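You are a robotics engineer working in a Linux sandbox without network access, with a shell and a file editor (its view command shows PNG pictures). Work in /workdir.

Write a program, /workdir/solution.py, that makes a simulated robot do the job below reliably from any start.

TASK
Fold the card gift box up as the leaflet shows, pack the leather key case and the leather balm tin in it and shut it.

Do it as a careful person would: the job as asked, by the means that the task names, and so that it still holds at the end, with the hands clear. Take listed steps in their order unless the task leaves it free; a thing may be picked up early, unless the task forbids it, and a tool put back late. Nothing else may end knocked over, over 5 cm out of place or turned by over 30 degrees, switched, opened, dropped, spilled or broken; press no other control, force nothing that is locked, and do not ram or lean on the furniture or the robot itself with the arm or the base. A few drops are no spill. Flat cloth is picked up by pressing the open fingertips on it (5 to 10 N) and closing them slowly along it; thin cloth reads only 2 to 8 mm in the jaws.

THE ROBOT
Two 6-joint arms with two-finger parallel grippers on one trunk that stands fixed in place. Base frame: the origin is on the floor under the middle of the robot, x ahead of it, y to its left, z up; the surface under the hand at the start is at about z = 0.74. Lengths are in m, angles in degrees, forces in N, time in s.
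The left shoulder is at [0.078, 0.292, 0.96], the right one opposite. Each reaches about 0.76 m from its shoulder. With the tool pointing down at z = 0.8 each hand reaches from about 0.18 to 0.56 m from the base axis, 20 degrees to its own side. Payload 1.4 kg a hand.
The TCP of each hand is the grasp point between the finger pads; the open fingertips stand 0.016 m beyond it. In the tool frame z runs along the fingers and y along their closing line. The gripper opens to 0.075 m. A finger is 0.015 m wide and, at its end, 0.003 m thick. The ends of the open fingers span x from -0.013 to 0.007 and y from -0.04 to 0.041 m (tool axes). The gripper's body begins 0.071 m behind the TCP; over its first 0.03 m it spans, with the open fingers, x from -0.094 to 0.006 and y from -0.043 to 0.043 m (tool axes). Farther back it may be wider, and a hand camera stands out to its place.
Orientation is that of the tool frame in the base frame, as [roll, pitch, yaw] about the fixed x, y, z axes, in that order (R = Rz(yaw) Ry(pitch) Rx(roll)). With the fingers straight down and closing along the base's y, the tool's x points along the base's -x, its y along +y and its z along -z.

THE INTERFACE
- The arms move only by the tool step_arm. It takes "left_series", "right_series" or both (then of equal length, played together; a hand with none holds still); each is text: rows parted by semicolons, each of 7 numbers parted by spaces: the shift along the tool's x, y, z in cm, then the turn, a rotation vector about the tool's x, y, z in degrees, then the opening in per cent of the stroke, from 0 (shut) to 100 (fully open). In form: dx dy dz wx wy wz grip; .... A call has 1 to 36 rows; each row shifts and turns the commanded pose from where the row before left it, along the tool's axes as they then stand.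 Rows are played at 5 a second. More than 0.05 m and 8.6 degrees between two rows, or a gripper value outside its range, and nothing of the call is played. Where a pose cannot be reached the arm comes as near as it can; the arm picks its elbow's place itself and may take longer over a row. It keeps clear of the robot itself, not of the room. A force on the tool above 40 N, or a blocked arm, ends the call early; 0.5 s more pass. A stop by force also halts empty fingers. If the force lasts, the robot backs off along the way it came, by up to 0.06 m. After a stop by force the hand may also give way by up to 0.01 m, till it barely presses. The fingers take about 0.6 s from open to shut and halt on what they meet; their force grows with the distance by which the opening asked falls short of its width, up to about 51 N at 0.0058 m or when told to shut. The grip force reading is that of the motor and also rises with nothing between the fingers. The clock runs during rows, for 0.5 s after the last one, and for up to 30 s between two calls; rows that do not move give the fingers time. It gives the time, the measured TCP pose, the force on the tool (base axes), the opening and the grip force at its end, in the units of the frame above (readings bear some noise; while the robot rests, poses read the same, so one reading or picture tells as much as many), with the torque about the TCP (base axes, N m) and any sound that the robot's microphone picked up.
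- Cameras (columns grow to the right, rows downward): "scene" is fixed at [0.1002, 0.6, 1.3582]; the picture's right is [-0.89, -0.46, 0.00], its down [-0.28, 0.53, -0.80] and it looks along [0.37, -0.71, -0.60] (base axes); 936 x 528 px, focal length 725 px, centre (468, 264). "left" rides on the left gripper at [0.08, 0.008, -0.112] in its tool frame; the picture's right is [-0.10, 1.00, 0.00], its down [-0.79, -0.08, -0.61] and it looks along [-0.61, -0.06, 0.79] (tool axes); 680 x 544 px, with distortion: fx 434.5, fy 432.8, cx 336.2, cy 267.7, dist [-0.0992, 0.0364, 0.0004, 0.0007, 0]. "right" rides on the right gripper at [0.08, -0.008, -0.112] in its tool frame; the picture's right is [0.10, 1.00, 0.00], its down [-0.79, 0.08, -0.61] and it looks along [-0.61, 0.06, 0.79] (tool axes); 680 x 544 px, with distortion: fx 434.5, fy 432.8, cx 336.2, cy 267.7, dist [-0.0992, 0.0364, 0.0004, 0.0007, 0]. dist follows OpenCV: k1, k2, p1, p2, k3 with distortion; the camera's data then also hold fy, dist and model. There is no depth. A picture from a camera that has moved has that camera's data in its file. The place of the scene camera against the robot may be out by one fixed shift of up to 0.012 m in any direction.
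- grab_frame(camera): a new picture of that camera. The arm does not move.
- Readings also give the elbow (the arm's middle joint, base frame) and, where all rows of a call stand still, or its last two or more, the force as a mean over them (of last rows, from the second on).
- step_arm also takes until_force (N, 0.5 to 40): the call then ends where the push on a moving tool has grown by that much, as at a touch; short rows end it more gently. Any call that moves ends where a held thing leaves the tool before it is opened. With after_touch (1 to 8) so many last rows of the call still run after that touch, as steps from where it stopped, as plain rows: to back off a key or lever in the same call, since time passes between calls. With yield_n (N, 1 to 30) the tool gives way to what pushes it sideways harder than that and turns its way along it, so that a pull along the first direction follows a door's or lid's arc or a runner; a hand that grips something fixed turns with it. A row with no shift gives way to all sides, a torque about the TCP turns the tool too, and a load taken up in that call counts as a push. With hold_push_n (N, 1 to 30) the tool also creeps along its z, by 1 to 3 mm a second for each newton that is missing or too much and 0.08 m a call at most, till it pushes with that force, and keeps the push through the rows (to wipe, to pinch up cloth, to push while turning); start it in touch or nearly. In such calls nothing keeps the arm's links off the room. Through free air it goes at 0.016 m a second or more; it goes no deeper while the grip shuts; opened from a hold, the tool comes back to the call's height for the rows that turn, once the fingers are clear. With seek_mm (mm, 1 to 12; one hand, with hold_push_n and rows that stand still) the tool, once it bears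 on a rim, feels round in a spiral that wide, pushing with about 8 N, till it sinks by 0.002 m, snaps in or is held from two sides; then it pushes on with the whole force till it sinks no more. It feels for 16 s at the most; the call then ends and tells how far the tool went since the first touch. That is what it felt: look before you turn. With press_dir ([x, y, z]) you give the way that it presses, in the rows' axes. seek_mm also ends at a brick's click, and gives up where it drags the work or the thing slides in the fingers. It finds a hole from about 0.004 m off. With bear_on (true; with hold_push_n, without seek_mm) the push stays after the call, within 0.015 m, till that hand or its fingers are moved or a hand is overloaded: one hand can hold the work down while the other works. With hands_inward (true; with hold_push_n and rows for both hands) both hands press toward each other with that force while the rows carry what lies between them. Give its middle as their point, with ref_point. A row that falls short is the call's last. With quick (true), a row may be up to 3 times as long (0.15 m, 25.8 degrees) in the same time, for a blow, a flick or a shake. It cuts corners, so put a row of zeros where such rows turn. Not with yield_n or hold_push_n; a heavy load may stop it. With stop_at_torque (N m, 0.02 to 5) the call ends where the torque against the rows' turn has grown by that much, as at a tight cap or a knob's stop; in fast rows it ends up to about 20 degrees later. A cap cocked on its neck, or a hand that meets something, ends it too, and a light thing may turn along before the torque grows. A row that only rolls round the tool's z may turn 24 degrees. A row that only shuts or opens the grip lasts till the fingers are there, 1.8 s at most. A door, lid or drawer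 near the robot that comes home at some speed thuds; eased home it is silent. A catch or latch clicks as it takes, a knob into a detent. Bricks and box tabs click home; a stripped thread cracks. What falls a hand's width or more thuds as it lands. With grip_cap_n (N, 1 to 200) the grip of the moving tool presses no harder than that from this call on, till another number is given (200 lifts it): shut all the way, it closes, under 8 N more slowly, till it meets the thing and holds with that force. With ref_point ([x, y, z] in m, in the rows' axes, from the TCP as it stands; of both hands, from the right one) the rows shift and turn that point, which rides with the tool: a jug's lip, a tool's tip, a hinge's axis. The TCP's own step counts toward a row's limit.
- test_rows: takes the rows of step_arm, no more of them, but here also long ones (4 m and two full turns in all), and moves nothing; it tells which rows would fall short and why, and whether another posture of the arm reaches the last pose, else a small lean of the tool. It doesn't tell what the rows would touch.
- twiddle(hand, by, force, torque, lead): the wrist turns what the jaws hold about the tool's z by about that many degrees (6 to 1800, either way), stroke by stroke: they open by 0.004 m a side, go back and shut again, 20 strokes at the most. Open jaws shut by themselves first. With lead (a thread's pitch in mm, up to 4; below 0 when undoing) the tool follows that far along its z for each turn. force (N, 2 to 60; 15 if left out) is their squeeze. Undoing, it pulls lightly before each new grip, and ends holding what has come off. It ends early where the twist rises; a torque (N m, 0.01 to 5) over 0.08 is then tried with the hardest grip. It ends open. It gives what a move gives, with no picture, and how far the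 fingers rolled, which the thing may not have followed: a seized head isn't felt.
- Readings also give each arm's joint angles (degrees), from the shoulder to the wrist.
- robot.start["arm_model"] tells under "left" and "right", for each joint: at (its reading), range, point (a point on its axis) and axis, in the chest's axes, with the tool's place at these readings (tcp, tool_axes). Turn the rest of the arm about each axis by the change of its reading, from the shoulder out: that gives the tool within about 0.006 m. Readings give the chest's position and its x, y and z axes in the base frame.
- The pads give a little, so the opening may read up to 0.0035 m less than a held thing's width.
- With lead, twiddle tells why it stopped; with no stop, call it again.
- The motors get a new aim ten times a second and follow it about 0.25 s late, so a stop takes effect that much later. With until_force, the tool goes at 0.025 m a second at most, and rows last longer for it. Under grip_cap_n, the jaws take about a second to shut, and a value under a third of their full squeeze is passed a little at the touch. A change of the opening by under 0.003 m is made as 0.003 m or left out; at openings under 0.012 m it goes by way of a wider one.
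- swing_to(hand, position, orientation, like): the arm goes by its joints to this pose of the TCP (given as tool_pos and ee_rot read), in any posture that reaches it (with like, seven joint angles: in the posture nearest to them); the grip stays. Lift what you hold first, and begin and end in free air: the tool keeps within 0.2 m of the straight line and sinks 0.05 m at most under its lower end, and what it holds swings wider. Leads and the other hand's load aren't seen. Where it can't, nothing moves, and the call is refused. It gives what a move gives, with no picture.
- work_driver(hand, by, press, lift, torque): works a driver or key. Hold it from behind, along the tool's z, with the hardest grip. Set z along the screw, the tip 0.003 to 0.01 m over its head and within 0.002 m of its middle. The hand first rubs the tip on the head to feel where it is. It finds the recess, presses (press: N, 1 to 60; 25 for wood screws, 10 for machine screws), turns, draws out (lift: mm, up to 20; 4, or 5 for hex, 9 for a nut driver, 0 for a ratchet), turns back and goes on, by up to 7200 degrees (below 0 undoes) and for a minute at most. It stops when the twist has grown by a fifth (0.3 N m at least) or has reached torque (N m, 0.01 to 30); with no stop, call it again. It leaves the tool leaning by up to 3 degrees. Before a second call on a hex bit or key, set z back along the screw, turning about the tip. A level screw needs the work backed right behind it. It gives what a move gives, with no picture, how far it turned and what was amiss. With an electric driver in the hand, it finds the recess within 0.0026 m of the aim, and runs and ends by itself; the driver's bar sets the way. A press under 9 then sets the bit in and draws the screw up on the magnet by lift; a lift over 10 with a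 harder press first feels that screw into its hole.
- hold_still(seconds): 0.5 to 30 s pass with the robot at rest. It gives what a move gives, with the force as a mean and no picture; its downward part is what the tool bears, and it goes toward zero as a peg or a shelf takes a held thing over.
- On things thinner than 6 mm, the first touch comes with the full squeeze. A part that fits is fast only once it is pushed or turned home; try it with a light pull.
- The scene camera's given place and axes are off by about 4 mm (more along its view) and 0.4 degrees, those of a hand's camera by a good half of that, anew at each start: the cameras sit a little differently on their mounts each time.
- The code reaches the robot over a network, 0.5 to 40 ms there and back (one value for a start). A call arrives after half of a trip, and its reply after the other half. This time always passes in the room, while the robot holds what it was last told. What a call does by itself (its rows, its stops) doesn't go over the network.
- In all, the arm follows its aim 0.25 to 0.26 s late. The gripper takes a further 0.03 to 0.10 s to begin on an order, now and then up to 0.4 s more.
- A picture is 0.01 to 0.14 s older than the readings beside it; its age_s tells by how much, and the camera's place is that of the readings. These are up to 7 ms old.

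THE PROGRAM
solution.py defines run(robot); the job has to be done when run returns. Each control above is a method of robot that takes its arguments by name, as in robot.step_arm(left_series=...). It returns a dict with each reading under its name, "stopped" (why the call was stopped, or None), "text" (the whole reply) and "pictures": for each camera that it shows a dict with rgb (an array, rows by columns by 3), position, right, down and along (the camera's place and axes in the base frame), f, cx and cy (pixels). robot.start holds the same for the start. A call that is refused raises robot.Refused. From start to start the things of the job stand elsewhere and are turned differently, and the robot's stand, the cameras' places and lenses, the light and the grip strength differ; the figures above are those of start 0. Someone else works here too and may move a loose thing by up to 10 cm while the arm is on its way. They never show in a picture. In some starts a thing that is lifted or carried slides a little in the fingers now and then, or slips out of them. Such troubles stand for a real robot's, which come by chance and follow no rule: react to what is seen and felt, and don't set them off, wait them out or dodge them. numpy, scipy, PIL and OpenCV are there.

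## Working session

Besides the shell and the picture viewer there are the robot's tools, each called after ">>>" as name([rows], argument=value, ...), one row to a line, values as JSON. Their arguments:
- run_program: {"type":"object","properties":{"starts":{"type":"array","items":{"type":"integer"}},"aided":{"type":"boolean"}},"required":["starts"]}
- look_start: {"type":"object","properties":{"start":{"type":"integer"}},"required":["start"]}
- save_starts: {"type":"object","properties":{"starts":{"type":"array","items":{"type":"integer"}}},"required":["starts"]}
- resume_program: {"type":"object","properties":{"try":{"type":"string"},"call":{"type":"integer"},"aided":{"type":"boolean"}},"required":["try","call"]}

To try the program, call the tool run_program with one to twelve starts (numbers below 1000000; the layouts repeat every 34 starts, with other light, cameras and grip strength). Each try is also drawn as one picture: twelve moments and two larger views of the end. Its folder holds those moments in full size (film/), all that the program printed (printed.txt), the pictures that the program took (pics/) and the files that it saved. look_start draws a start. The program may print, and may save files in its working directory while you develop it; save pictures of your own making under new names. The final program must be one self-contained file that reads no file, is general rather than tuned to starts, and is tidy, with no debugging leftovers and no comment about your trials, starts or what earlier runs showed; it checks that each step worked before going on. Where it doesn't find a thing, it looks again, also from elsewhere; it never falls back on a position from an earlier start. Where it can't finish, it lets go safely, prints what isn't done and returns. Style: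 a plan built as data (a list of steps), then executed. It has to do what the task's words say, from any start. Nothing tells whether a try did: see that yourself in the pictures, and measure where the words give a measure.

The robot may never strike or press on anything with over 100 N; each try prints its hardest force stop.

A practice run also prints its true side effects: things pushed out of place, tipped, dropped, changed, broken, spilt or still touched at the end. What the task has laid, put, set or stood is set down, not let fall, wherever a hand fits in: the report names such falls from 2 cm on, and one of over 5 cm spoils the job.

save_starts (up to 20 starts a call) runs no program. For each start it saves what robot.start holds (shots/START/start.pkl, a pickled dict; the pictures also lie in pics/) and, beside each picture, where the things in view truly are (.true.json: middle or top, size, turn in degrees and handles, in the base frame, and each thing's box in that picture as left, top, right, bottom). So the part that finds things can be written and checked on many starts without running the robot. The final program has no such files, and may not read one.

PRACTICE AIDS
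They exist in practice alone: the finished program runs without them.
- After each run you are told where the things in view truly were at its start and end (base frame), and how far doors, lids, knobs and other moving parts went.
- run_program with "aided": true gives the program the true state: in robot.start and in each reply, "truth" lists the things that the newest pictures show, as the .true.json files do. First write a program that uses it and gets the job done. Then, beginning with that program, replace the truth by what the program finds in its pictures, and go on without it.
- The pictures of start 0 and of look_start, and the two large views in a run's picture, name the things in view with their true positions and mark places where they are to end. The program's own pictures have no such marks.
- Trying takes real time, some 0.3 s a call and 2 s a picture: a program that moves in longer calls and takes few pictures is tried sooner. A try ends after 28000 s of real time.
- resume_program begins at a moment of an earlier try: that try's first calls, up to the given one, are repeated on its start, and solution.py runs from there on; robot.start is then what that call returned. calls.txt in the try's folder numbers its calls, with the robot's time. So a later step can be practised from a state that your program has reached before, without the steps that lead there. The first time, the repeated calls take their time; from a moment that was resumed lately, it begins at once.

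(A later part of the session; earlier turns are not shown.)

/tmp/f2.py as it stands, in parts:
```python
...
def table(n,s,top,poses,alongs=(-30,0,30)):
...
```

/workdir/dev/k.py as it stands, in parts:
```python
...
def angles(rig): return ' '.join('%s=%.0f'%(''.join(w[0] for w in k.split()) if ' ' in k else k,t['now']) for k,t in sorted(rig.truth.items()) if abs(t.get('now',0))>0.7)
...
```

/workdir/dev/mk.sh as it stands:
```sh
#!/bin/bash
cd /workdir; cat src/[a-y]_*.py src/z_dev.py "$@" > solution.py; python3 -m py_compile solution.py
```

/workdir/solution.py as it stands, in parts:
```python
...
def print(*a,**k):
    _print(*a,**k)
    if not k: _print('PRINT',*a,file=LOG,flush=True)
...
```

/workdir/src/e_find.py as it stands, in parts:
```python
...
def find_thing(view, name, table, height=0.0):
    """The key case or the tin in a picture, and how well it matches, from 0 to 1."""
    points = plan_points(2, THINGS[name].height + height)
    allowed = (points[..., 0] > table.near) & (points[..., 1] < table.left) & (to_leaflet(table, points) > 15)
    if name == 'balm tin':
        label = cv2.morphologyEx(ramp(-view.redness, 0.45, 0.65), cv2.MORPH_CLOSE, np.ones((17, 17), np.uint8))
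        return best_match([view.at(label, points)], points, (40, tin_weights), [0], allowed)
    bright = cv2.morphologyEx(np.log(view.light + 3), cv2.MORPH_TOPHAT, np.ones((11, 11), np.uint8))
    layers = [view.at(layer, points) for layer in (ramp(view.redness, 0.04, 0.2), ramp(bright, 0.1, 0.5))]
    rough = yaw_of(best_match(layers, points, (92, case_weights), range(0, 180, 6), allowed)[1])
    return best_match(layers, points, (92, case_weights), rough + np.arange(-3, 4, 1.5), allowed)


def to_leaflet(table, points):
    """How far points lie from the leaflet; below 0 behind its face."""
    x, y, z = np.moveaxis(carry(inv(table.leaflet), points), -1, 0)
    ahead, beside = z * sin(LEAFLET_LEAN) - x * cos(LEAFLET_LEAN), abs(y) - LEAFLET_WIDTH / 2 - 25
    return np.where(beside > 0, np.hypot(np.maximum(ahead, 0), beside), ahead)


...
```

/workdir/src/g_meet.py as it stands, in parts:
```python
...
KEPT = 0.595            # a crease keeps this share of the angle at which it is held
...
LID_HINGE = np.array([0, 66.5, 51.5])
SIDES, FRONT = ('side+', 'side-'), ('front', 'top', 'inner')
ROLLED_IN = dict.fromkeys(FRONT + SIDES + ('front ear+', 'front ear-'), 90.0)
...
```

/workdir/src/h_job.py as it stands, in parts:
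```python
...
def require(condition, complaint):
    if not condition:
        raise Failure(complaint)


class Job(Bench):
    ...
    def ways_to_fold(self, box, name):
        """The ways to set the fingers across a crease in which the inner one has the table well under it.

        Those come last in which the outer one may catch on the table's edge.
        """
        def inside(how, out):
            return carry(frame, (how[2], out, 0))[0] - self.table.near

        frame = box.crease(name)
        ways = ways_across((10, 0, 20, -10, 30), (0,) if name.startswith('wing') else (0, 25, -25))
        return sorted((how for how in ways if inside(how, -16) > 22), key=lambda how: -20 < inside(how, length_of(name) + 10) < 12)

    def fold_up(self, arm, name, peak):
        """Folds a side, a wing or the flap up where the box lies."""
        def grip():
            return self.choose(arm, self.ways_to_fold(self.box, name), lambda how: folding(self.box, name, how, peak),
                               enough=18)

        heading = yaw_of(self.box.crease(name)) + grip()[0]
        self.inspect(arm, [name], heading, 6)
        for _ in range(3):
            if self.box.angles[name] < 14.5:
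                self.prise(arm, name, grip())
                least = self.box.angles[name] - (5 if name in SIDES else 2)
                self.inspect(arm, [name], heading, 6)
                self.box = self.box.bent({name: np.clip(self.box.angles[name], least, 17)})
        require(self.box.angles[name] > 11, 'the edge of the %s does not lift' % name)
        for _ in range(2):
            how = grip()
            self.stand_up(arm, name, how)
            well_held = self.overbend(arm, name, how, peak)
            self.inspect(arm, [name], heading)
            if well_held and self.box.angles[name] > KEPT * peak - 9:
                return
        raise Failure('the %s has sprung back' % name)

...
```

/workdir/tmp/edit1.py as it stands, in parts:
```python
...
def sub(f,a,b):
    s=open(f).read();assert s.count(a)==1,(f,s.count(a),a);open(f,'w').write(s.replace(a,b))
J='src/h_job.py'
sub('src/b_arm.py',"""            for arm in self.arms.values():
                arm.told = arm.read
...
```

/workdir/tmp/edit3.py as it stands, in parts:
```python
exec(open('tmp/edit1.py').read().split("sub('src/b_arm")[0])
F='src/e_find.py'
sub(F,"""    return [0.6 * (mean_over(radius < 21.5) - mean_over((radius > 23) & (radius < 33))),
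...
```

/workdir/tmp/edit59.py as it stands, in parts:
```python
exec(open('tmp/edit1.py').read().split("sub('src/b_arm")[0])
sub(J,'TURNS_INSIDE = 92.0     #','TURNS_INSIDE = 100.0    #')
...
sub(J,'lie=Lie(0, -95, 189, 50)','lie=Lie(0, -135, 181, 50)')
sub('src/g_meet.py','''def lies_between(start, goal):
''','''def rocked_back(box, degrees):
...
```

```bash
cd /workdir && cat > tmp/e64.py <<'E'
exec(open('tmp/edit1.py').read().split("sub('src/b_arm")[0])
J='src/h_job.py'
sub('src/e_find.py',"""    allowed = (points[..., 0] > table.near) & (points[..., 1] < table.left) & (to_leaflet(table, points) > 15)
""","""    allowed = (points[..., 0] > table.near) & (points[..., 1] < max(table.left, 420)) & (to_leaflet(table, points) > 15)
""")
sub(J,"""        require(self.box.angles[name] > 11, 'the edge of the %s does not lift' % name)
        for _ in range(2):
""","""        require(self.box.angles[name] > 11, 'the edge of the %s does not lift' % name)
        wanted = KEPT * peak - (3 if name in WINGS else 9)
        for _ in range(2):
""")
sub(J,"if well_held and self.box.angles[name] > KEPT * peak - 9:","if well_held and self.box.angles[name] > wanted:")
sub(J,"(0,) if name.startswith('wing') else","(0,) if name in WINGS else")
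sub('src/g_meet.py',"SIDES, FRONT = ('side+', 'side-'), ('front', 'top', 'inner')","SIDES, WINGS, FRONT = ('side+', 'side-'), ('wing+', 'wing-'), ('front', 'top', 'inner')")
E
python3 tmp/e64.py; cat src/a_geo.py src/d_see.py; cat dev/dry.sh; cat dev/all.py
```

```text
"""Folds the card gift box, packs the key case and the balm tin in it and shuts it.

Lengths are in mm, angles in degrees, forces in N. Poses are 4 x 4 matrices; the pose
of a hand is that of the point between its fingertips, with the tool's axes.
"""
import re
from collections import namedtuple

import cv2
import numpy as np
from numpy.linalg import inv, norm
from scipy.spatial import cKDTree

TABLE = 740.0
X, Y, Z = np.eye(3)


class Failure(Exception):
    """A step that could not be done."""


# ---------------------------------------------------------------- geometry

def sin(degrees):
    return np.sin(np.radians(degrees))


def cos(degrees):
    return np.cos(np.radians(degrees))


def bearing(x, y):
    return np.degrees(np.arctan2(y, x))


def wrap(degrees):
    return (degrees + 180) % 360 - 180


def ramp(values, low, high):
    return np.clip((values - low) / (high - low), 0, 1)


def unit(v):
    v = np.asarray(v, float)
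    return v / (norm(v, axis=-1, keepdims=True) + 1e-12)


def pose(point, axes=None):
    T = np.eye(4)
    T[:3, 3] = point
    if axes is not None:
        T[:3, :3] = axes
    return T


def shift(x=0.0, y=0.0, z=0.0):
    return pose((x, y, z))


def twist(v):
    """The pose for a shift and a rotation vector."""
    return pose(v[:3], cv2.Rodrigues(np.radians(np.asarray(v[3:6], float)))[0])


def untwist(T):
    R = T[:3, :3]
    axis = np.array([R[2, 1] - R[1, 2], R[0, 2] - R[2, 0], R[1, 0] - R[0, 1]])
    if np.trace(R) < -0.9:
        return np.r_[T[:3, 3], np.degrees(cv2.Rodrigues(R)[0].ravel())]
    return np.r_[T[:3, 3], unit(axis) * bearing(np.trace(R) - 1, norm(axis))]


def turn(axis, degrees, about=(0, 0, 0)):
    R = cv2.Rodrigues(np.radians(degrees) * np.asarray(axis, float))[0]
    return pose(about - R @ about, R)


def carry(T, points):
    return np.asarray(points, float) @ T[:3, :3].T + T[:3, 3]


def blend(A, B, share):
    step = untwist(inv(A) @ B)
    return A @ twist(step * share)


def apart(A, B):
    step = untwist(inv(A) @ B)
    return norm(step[:3]), norm(step[3:])


def on_table(x, y, yaw=0.0, height=0.0):
    return shift(x, y, TABLE + height) @ turn(Z, yaw)


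def yaw_of(T):
    return bearing(T[0, 0], T[1, 0])


def hand_pose(tip, heading, dip=0.0, roll=0.0):
    """Fingers down at tip, the camera toward heading; dip lowers the camera, roll leans the hand to its own +y."""
    return pose(tip) @ turn(Z, heading) @ turn(X, 180 + roll) @ turn(Y, -dip)


def block(xs, ys, zs):
    return np.array([(x, y, z) for x in xs for y in ys for z in zs], float)


# ---------------------------------------------------------------- seeing

FINGER = np.array([(x, y, z) for x0, x1, thick, z in ((-5, 5, 2.3, 0), (-9, 6, 2.6, -3), (-30, 6, 6.3, -27),
                                                      (-75, 6, 22, -70), (-94, 6, 22, -86))
                   for x in (x0, x1) for y in (0, thick)], float)
FINGER_EDGES = [((5.7, 2.3, -2.7), (6.2, 6.35, -27.2), 14), ((4.7, 0.6, -0.2), (4.7, 2.0, -0.2), 8),
                ((2.7, 0, -0.2), (-4.3, 0, -0.2), 6), ((-9.2, 0, -3.2), (-24.1, 0, -22.2), 14)]
FAR_SEARCH = (50, 40, 30, 20, 12, 8, 5, 3, 3)         # how far to look for an edge, round by round, in pixels
SLOTS = [[(x0, -64), (x0, -59.4), (x1, -59.4), (x1, -64)] for x0, x1 in ((29.5, 66), (-66, -29.5))]


def hand_parts(side, gap):
    """Convex parts that make up a hand: the fingers, the body, the wrist, the camera's arm and the camera."""
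    finger, y = FINGER + (0, gap / 2, 0), 8 * SIGN[side]
    return [finger, finger * (1, -1, 1), block((-94, 6), (-43, 43), (-116, -86)),
            block((-75, -13), (-31, 31), (-215, -116)), block((0, 85), (y - 9, y + 9), (-143, -127)),
            block((68, 100), (y - 15, y + 15), (-149, -115))]


def arm_parts(side, hand, gap):
    """Convex parts that make up an arm, in the base frame."""
    links = link_poses(side, solve_joints(side, hand)[0])
    return [carry(hand, part) for part in hand_parts(side, gap)] + [
        carry(links[1], block((-45, 45), (-45, 45), (-40, 300))), carry(links[2], block((-95, -5), (-40, 40), (0, 270))),
        carry(links[3], block((-45, 45), (-40, 40), (-30, 110)))]


def filled(part):
    """A convex part's corners and points between them."""
    first, second = np.triu_indices(len(part), 1)
    return np.vstack([part] + [part[first] + share * (part[second] - part[first]) for share in (.25, .5, .75)])


class View:
    """A picture, the pose of its camera, and a mask of what the robot hides in it.

    redness counts from the tint of the table's wood; pale is 1 where something of a less red hue shows, such as
    card in light or shade. The wood's hue is the one that is common and has much that is paler beside it.
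    Of a burnt-out picture only the brightest levels count, and only their blue tells card from wood.
    """

    def __init__(self, picture, camera):
        self.burnt = (picture['rgb'][..., 1] > 250).mean() > 0.35
        self.rgb = np.interp(picture['rgb'], (0, 190, 255), (0, 30, 255)) if self.burnt else picture['rgb']
        self.focal = np.array([picture['f'], picture.get('fy', picture['f'])])
        self.centre = np.array([picture['cx'], picture['cy']]) - 0.5
        self.distortion = np.array(picture.get('dist', np.zeros(5)), float)
        self.camera = camera
        self.hidden = np.zeros(self.rgb.shape[:2], np.uint8)
        red, self.light, blue = cv2.split(cv2.GaussianBlur(self.rgb.astype(np.float32), (0, 0), 0.8))
        tint = cv2.GaussianBlur(np.log((red + 3) / (self.light + 3)), (0, 0), 0.8)
        if self.burnt:
            self.light, self.redness, self.pale = blue, tint, ramp(blue, 210, 245)
            return
        hue = tint - 0.6 * cv2.GaussianBlur(np.log((self.light + 3) / (blue + 3)), (0, 0), 0.8)
        counts, hues = np.histogram(hue[self.light > 22], 45, (-0.15, 0.3))
        paler = np.convolve(counts, [0] * 9 + [1] * 9)[:len(counts)]
        wood = hues[(np.convolve(counts, (1, 2, 3, 2, 1), 'same') * paler).argmax()] + 0.005
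        self.redness = tint - np.median(tint[abs(hue - wood) < 0.02])
        self.pale = ramp(wood - hue, 0.05, 0.105)

    def project(self, points, camera=None):
        seen = carry(inv(self.camera if camera is None else camera), points)
        flat = seen[..., :2] / np.maximum(seen[..., 2:], 1.0)
        r2 = np.minimum((flat**2).sum(-1, keepdims=True), 2.0)
        k1, k2 = self.distortion[:2]
        return flat * (1 + k1 * r2 + k2 * r2**2) * self.focal + self.centre

    def rays(self, pixels):
        bent = flat = (np.asarray(pixels, float) - self.centre) / self.focal
        k1, k2 = self.distortion[:2]
        for _ in range(6):
            r2 = np.minimum((flat**2).sum(-1, keepdims=True), 2.0)
            flat = bent / (1 + k1 * r2 + k2 * r2**2)
        return unit(np.concatenate([flat, np.ones_like(flat[..., :1])], -1) @ self.camera[:3, :3].T)

    def at(self, image, points):
        """What a layer of the picture holds where these points show; NaN where they don't."""
        pixels = self.project(points)
        shown = (sample(self.hidden, pixels, 1) == 0) & (carry(inv(self.camera), points)[..., 2] > 40)
        return np.where(shown, sample(image, pixels), np.nan)

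    def hide(self, parts, margin):
        mask = np.zeros_like(self.hidden)
        for part in parts:
            points = filled(part)
            ahead = points[carry(inv(self.camera), points)[:, 2] > 15]
            if len(ahead) > 2:
                cv2.fillConvexPoly(mask, cv2.convexHull(self.project(ahead).clip(-5000, 5000).astype(np.int32)), 1)
        self.hidden |= cv2.dilate(mask, np.ones((2 * margin + 1,) * 2, np.uint8))


def sample(image, pixels, outside=None):
    pixels = pixels.astype(np.float32)
    if outside is None:
        return cv2.remap(image, pixels[..., 0], pixels[..., 1], cv2.INTER_LINEAR, borderMode=cv2.BORDER_REPLICATE)
    return cv2.remap(image, pixels[..., 0], pixels[..., 1], cv2.INTER_NEAREST, borderValue=outside)


def nearest_edges(image, hidden, pixels, normals, reach, falling, least):
    """Looks along each normal for an edge; where falling is set, only for one from bright to dark."""
    steps = np.arange(-reach - 2, reach + 3)
    line = pixels[:, None] + steps[None, :, None] * normals[:, None]
    values, masked = sample(image, line), sample(hidden, line, 1)[:, 1:-1] > 0
    slope = values[:, :-2] - values[:, 2:]
    slope = np.where(falling[:, None], slope, np.abs(slope))
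    peak = (slope[:, 1:-1] >= slope[:, :-2]) & (slope[:, 1:-1] > slope[:, 2:]) & ~masked[:, 1:-1]
    score = np.where(peak, np.minimum(slope[:, 1:-1], 2.5 * least[:, None]) * (1 - 0.5 * np.abs(steps[2:-2]) / reach), 0)
    row, best = np.arange(len(pixels)), score.argmax(1) + 1
    a, b, c = slope[row, best - 1], slope[row, best], slope[row, best + 1]
    offset = steps[1:-1][best] + 0.5 * (a - c) / np.minimum(a - 2 * b + c, -1e-6)
    return offset, (score.max(1) > 0) & (b > least) & ~masked[:, reach + 1]


def outline_points(outline, spacing=4.0):
    """Points along a polygon that runs counterclockwise, and their outward normals."""
    corners, points, normals = np.array(outline, float), [], []
    for a, b in zip(corners, np.roll(corners, -1, 0)):
        length, along = norm(b - a), unit(b - a)
        if length >= 4:
            for run in np.linspace(1.5, length - 1.5, max(2, int(length / spacing))):
                points.append([*(a + along * run), 0])
                normals.append([along[1], -along[0], 0])
    return np.array(points), np.array(normals)


def rim_points():
    rims = [(name, panel.outline) for name, panel in PANELS.items()] + [('base', slot) for slot in SLOTS]
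    found = [outline_points(outline) for _, outline in rims]
    owner = np.concatenate([[list(PANELS).index(name)] * len(points) for (name, _), (points, _) in zip(rims, found)])
    in_slot = np.arange(len(owner)) >= sum(len(points) for points, _ in found[:len(PANELS)])
    return np.vstack([points for points, _ in found]), np.vstack([normals for _, normals in found]), owner, in_slot


RIM, RIM_NORMAL, RIM_OWNER, IN_SLOT = rim_points()
HULLS = [outline_points(cv2.convexHull(np.float32(panel.outline))[:, 0], 1000) for panel in PANELS.values()]


def ranges_to_card(box, origin, rays):
    """How far each ray goes to each panel."""
    ranges = []
    for T, (points, normals) in zip(box.panels().values(), HULLS):
        start, ways = carry(inv(T), origin), rays @ T[:3, :3]
        nearest = np.full(len(rays), np.inf)
        for face in (-CARD / 2, CARD / 2):
            far = (face - start[2]) / np.where(np.abs(ways[:, 2]) < 1e-6, 1e-6, ways[:, 2])
            inside = ((start + far[:, None] * ways) @ normals.T < (points * normals).sum(1)).all(1) & (far > 0)
            nearest = np.where(inside, np.minimum(nearest, far), nearest)
        ranges.append(nearest)
    return np.array(ranges)


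Edges = namedtuple('Edges', 'owner local pixels normals bare')


def place_points(box, owner, local):
    T = np.array(list(box.panels().values()))[owner]
    return np.einsum('nij,nj->ni', T[:, :3, :3], local) + T[:, :3, 3]


def visible_edges(view, box, camera, clear=2.0):
    """The box's outlines as a camera would see them; bare marks those with no card behind them."""
    eye = camera[:3, 3]
    eyes = np.array([carry(inv(T), eye) for T in box.panels().values()])[RIM_OWNER] - RIM
    rim_shows = ((eyes * RIM_NORMAL).sum(1) > 0) & ~IN_SLOT
    level = np.sign(eyes[:, 2:]) * np.where(rim_shows, -1, 1)[:, None] * Z
    local = RIM + level * CARD / 2
    along = np.cross(Z, RIM_NORMAL)
    across = unit(np.cross(eyes, along))
    across *= np.sign((across * (RIM_NORMAL + level * ~IN_SLOT[:, None])).sum(1, keepdims=True))
    points = place_points(box, RIM_OWNER, local)
    distance = norm(points - eye, axis=1)
    beside = place_points(box, RIM_OWNER, local + across * (clear * distance / view.focal[0])[:, None])
    ranges = ranges_to_card(box, eye, unit(beside - eye))
    ranges[RIM_OWNER, np.arange(len(RIM))] = np.inf
    behind = ranges.min(0) - distance
    pixels = view.project(points, camera)
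    tangents = view.project(place_points(box, RIM_OWNER, local + along), camera) - pixels
    normals = unit(tangents[:, ::-1] * (1, -1))
    normals *= np.sign((normals * (view.project(beside, camera) - pixels)).sum(1, keepdims=True))
    shown = (behind > 14) & (sample(view.hidden, pixels[None], 1)[0] == 0) & (carry(inv(camera), points)[:, 2] > 40)
    return Edges(RIM_OWNER[shown], local[shown], pixels[shown], normals[shown], np.isinf(behind[shown]))


Fit = namedtuple('Fit', 'box camera share scatter')


def fit_box(view, box, place_spread, camera_spread, angle_spreads, reaches):
    """Moves the box, its creases and the camera, each within its spread, till the box's edges meet the picture's.

    share tells how many of the edges that should show were met; scatter is the covariance of
    the box's place (3), the camera's (6) and the creases.
    """
    names = list(angle_spreads)
    spread = np.array([place_spread[0]] * 2 + [place_spread[1]] + [camera_spread[0]] * 3 + [camera_spread[1]] * 3
                      + list(angle_spreads.values()), float)

    def state(x):
        place = box.place @ shift(x[0], x[1]) @ turn(Z, x[2])
        return (box.at(place).bent({name: box.angles[name] + by for name, by in zip(names, x[9:])}),
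                view.camera @ twist(x[3:9]))

    x, image = np.zeros(len(spread)), view.light / max(np.percentile(view.light, 85), 20)
    for reach in reaches:
        now, camera = state(x)
        edges = visible_edges(view, now, camera, 2.0 if reach < 6 else 8.0)
        if len(edges.owner) < 30:
            return Fit(box, view.camera, 0.0, np.diag(spread**2))
        offset, found = nearest_edges(image, view.hidden, edges.pixels, edges.normals, reach, edges.bare,
                                      np.where(edges.bare, 0.1, 0.04))
        slopes = []
        for step in np.eye(len(x)) * 0.01:
            moved, eye = state(x + step)
            pixels = view.project(place_points(moved, edges.owner, edges.local), eye)
            slopes.append(((pixels - edges.pixels) * edges.normals).sum(1) / 0.01)
        slopes, change = np.array(slopes).T, np.zeros(len(x))
        trust = found * np.where(edges.bare, 1.0, 0.25) / (0.4 * reach)**2
        for tight in (0.6, 0.6, 0.3, 0.2, 0.2, 0.2):
            weight = trust / (1 + ((offset - slopes @ change) / (reach * tight))**2)
            normal = slopes.T @ (slopes * weight[:, None]) + np.diag(spread**-2)
            change = np.linalg.solve(normal, slopes.T @ (weight * offset) - x / spread**2)
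        x = x + change
    met = found & (np.abs(offset - slopes @ change) < 1.5)
    return Fit(*state(x), met[edges.bare].sum() / max(edges.bare.sum(), 60), inv(normal))


def lens_offset(views, side, gap):
    """How far the camera sits off its given place, from where the fingers show in all its views."""
    points, along = [], []
    for mirror in ((1, 1, 1), (1, -1, 1)):
        for a, b, count in FINGER_EDGES:
            points += list((np.linspace(a, b, count) + (0, gap / 2, 0)) * mirror)
            along += [unit(np.subtract(b, a)) * mirror] * count
    points, along = np.array(points), np.array(along)
    middles = np.outer(np.sign(points[:, 1]), (0, gap / 2 + 1, 0)) - 15 * Z
    view, red = views[0], np.percentile([view.rgb[..., 0] for view in views], 85, axis=0)
    image = -0.7 * np.log(cv2.GaussianBlur(red.astype(np.float32), (0, 0), 0.8) + 25)
    moved, everywhere = np.zeros(3), np.ones(len(points), bool)
    for reach in (28, 16, 8, 4, 3):
        camera = pose(moved) @ lens_mount(side)
        pixels = view.project(points, camera)
        normals = unit((view.project(points + 0.1 * along, camera) - pixels)[:, ::-1] * (1, -1))
        normals *= np.sign((normals * (pixels - view.project(middles, camera))).sum(1, keepdims=True))
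        offset, found = nearest_edges(image, np.zeros_like(view.hidden), pixels, normals, reach, everywhere,
                                      0.12 * everywhere)
        if view.burnt or found.sum() < 20:
            return np.zeros(3)
        slopes = np.array([((view.project(points - 0.01 * step, camera) - pixels) * normals).sum(1) / 0.01
                           for step in np.eye(3)]).T
        change = np.zeros(3)
        for tight in (0.6, 0.6, 0.2, 0.2, 0.2, 0.2):
            weight = found / (1 + ((offset - slopes @ change) / (reach * tight))**2)
            change = np.linalg.solve(slopes.T @ (slopes * weight[:, None]) + np.eye(3) * (reach / 50)**2,
                                     slopes.T @ (weight * offset))
        moved = moved + change
    return moved


#!/bin/bash
cd /workdir; L=${@:-$(seq 0 33)}; echo $L | tr ' ' '\n' | xargs -P2 -I{} sh -c 'python3 dev/fake.py {} > /tmp/fake_{}.txt 2>&1'
for i in $L; do grep -v 'settle:' /tmp/fake_$i.txt | tail -n +2 | sed -E "s/!! [0-9]+ /!! /; s/, [0-9]+, [0-9]+\)/)/g; s/^ +//; s/$/ @$i/"; done | python3 -c "
import sys,collections,re
D=collections.OrderedDict()
for l in sys.stdin:
    t,n=l.strip().rsplit('@',1);m=re.search(r'\((-?\d+)(?=\)|, .(left|right))|room (-?\d+)',t);v=m and(m[1] or m[3])
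    k=t if not m else t[:m.start()]+t[m.end():];D.setdefault(k,[]).append(n+(':'+v if v else ''))
for k,v in D.items(): print(k[:130],' '.join(v[:12]),'...%d'%len(v) if len(v)>12 else '')"
RESUME={908:('050_start2',388),836:('050_start1',358),861:('050_start9',369),896:('050_start24',382)}
def experiment(robot):
    global ATTEMPTS
    t=robot.start['t'];near=[v for k,v in RESUME.items() if abs(k-t)<2]
    ATTEMPTS=4
    assert near or t<1
    go(begin(robot,*(near[0] if near else())))
```

```bash
cd /workdir && cp -r src tmp/src_064 && dev/mk.sh dev/all.py && time dev/dry.sh 0 6 13 28 && cat src/[a-y]_*.py > solution.py && python3 -c "import ast,sys; ast.parse(open('solution.py').read()); import solution; print(len(solution.PLAN))" && python3 -m pyflakes solution.py 2>&1 | head; wc -l solution.py; grep -n "open(\|pickle\|truth\|debug" solution.py
```

```text
19
python3.13: No module named pyflakes
2222 solution.py
real	0m28.146s
user	0m54.060s
sys	0m0.282s
```

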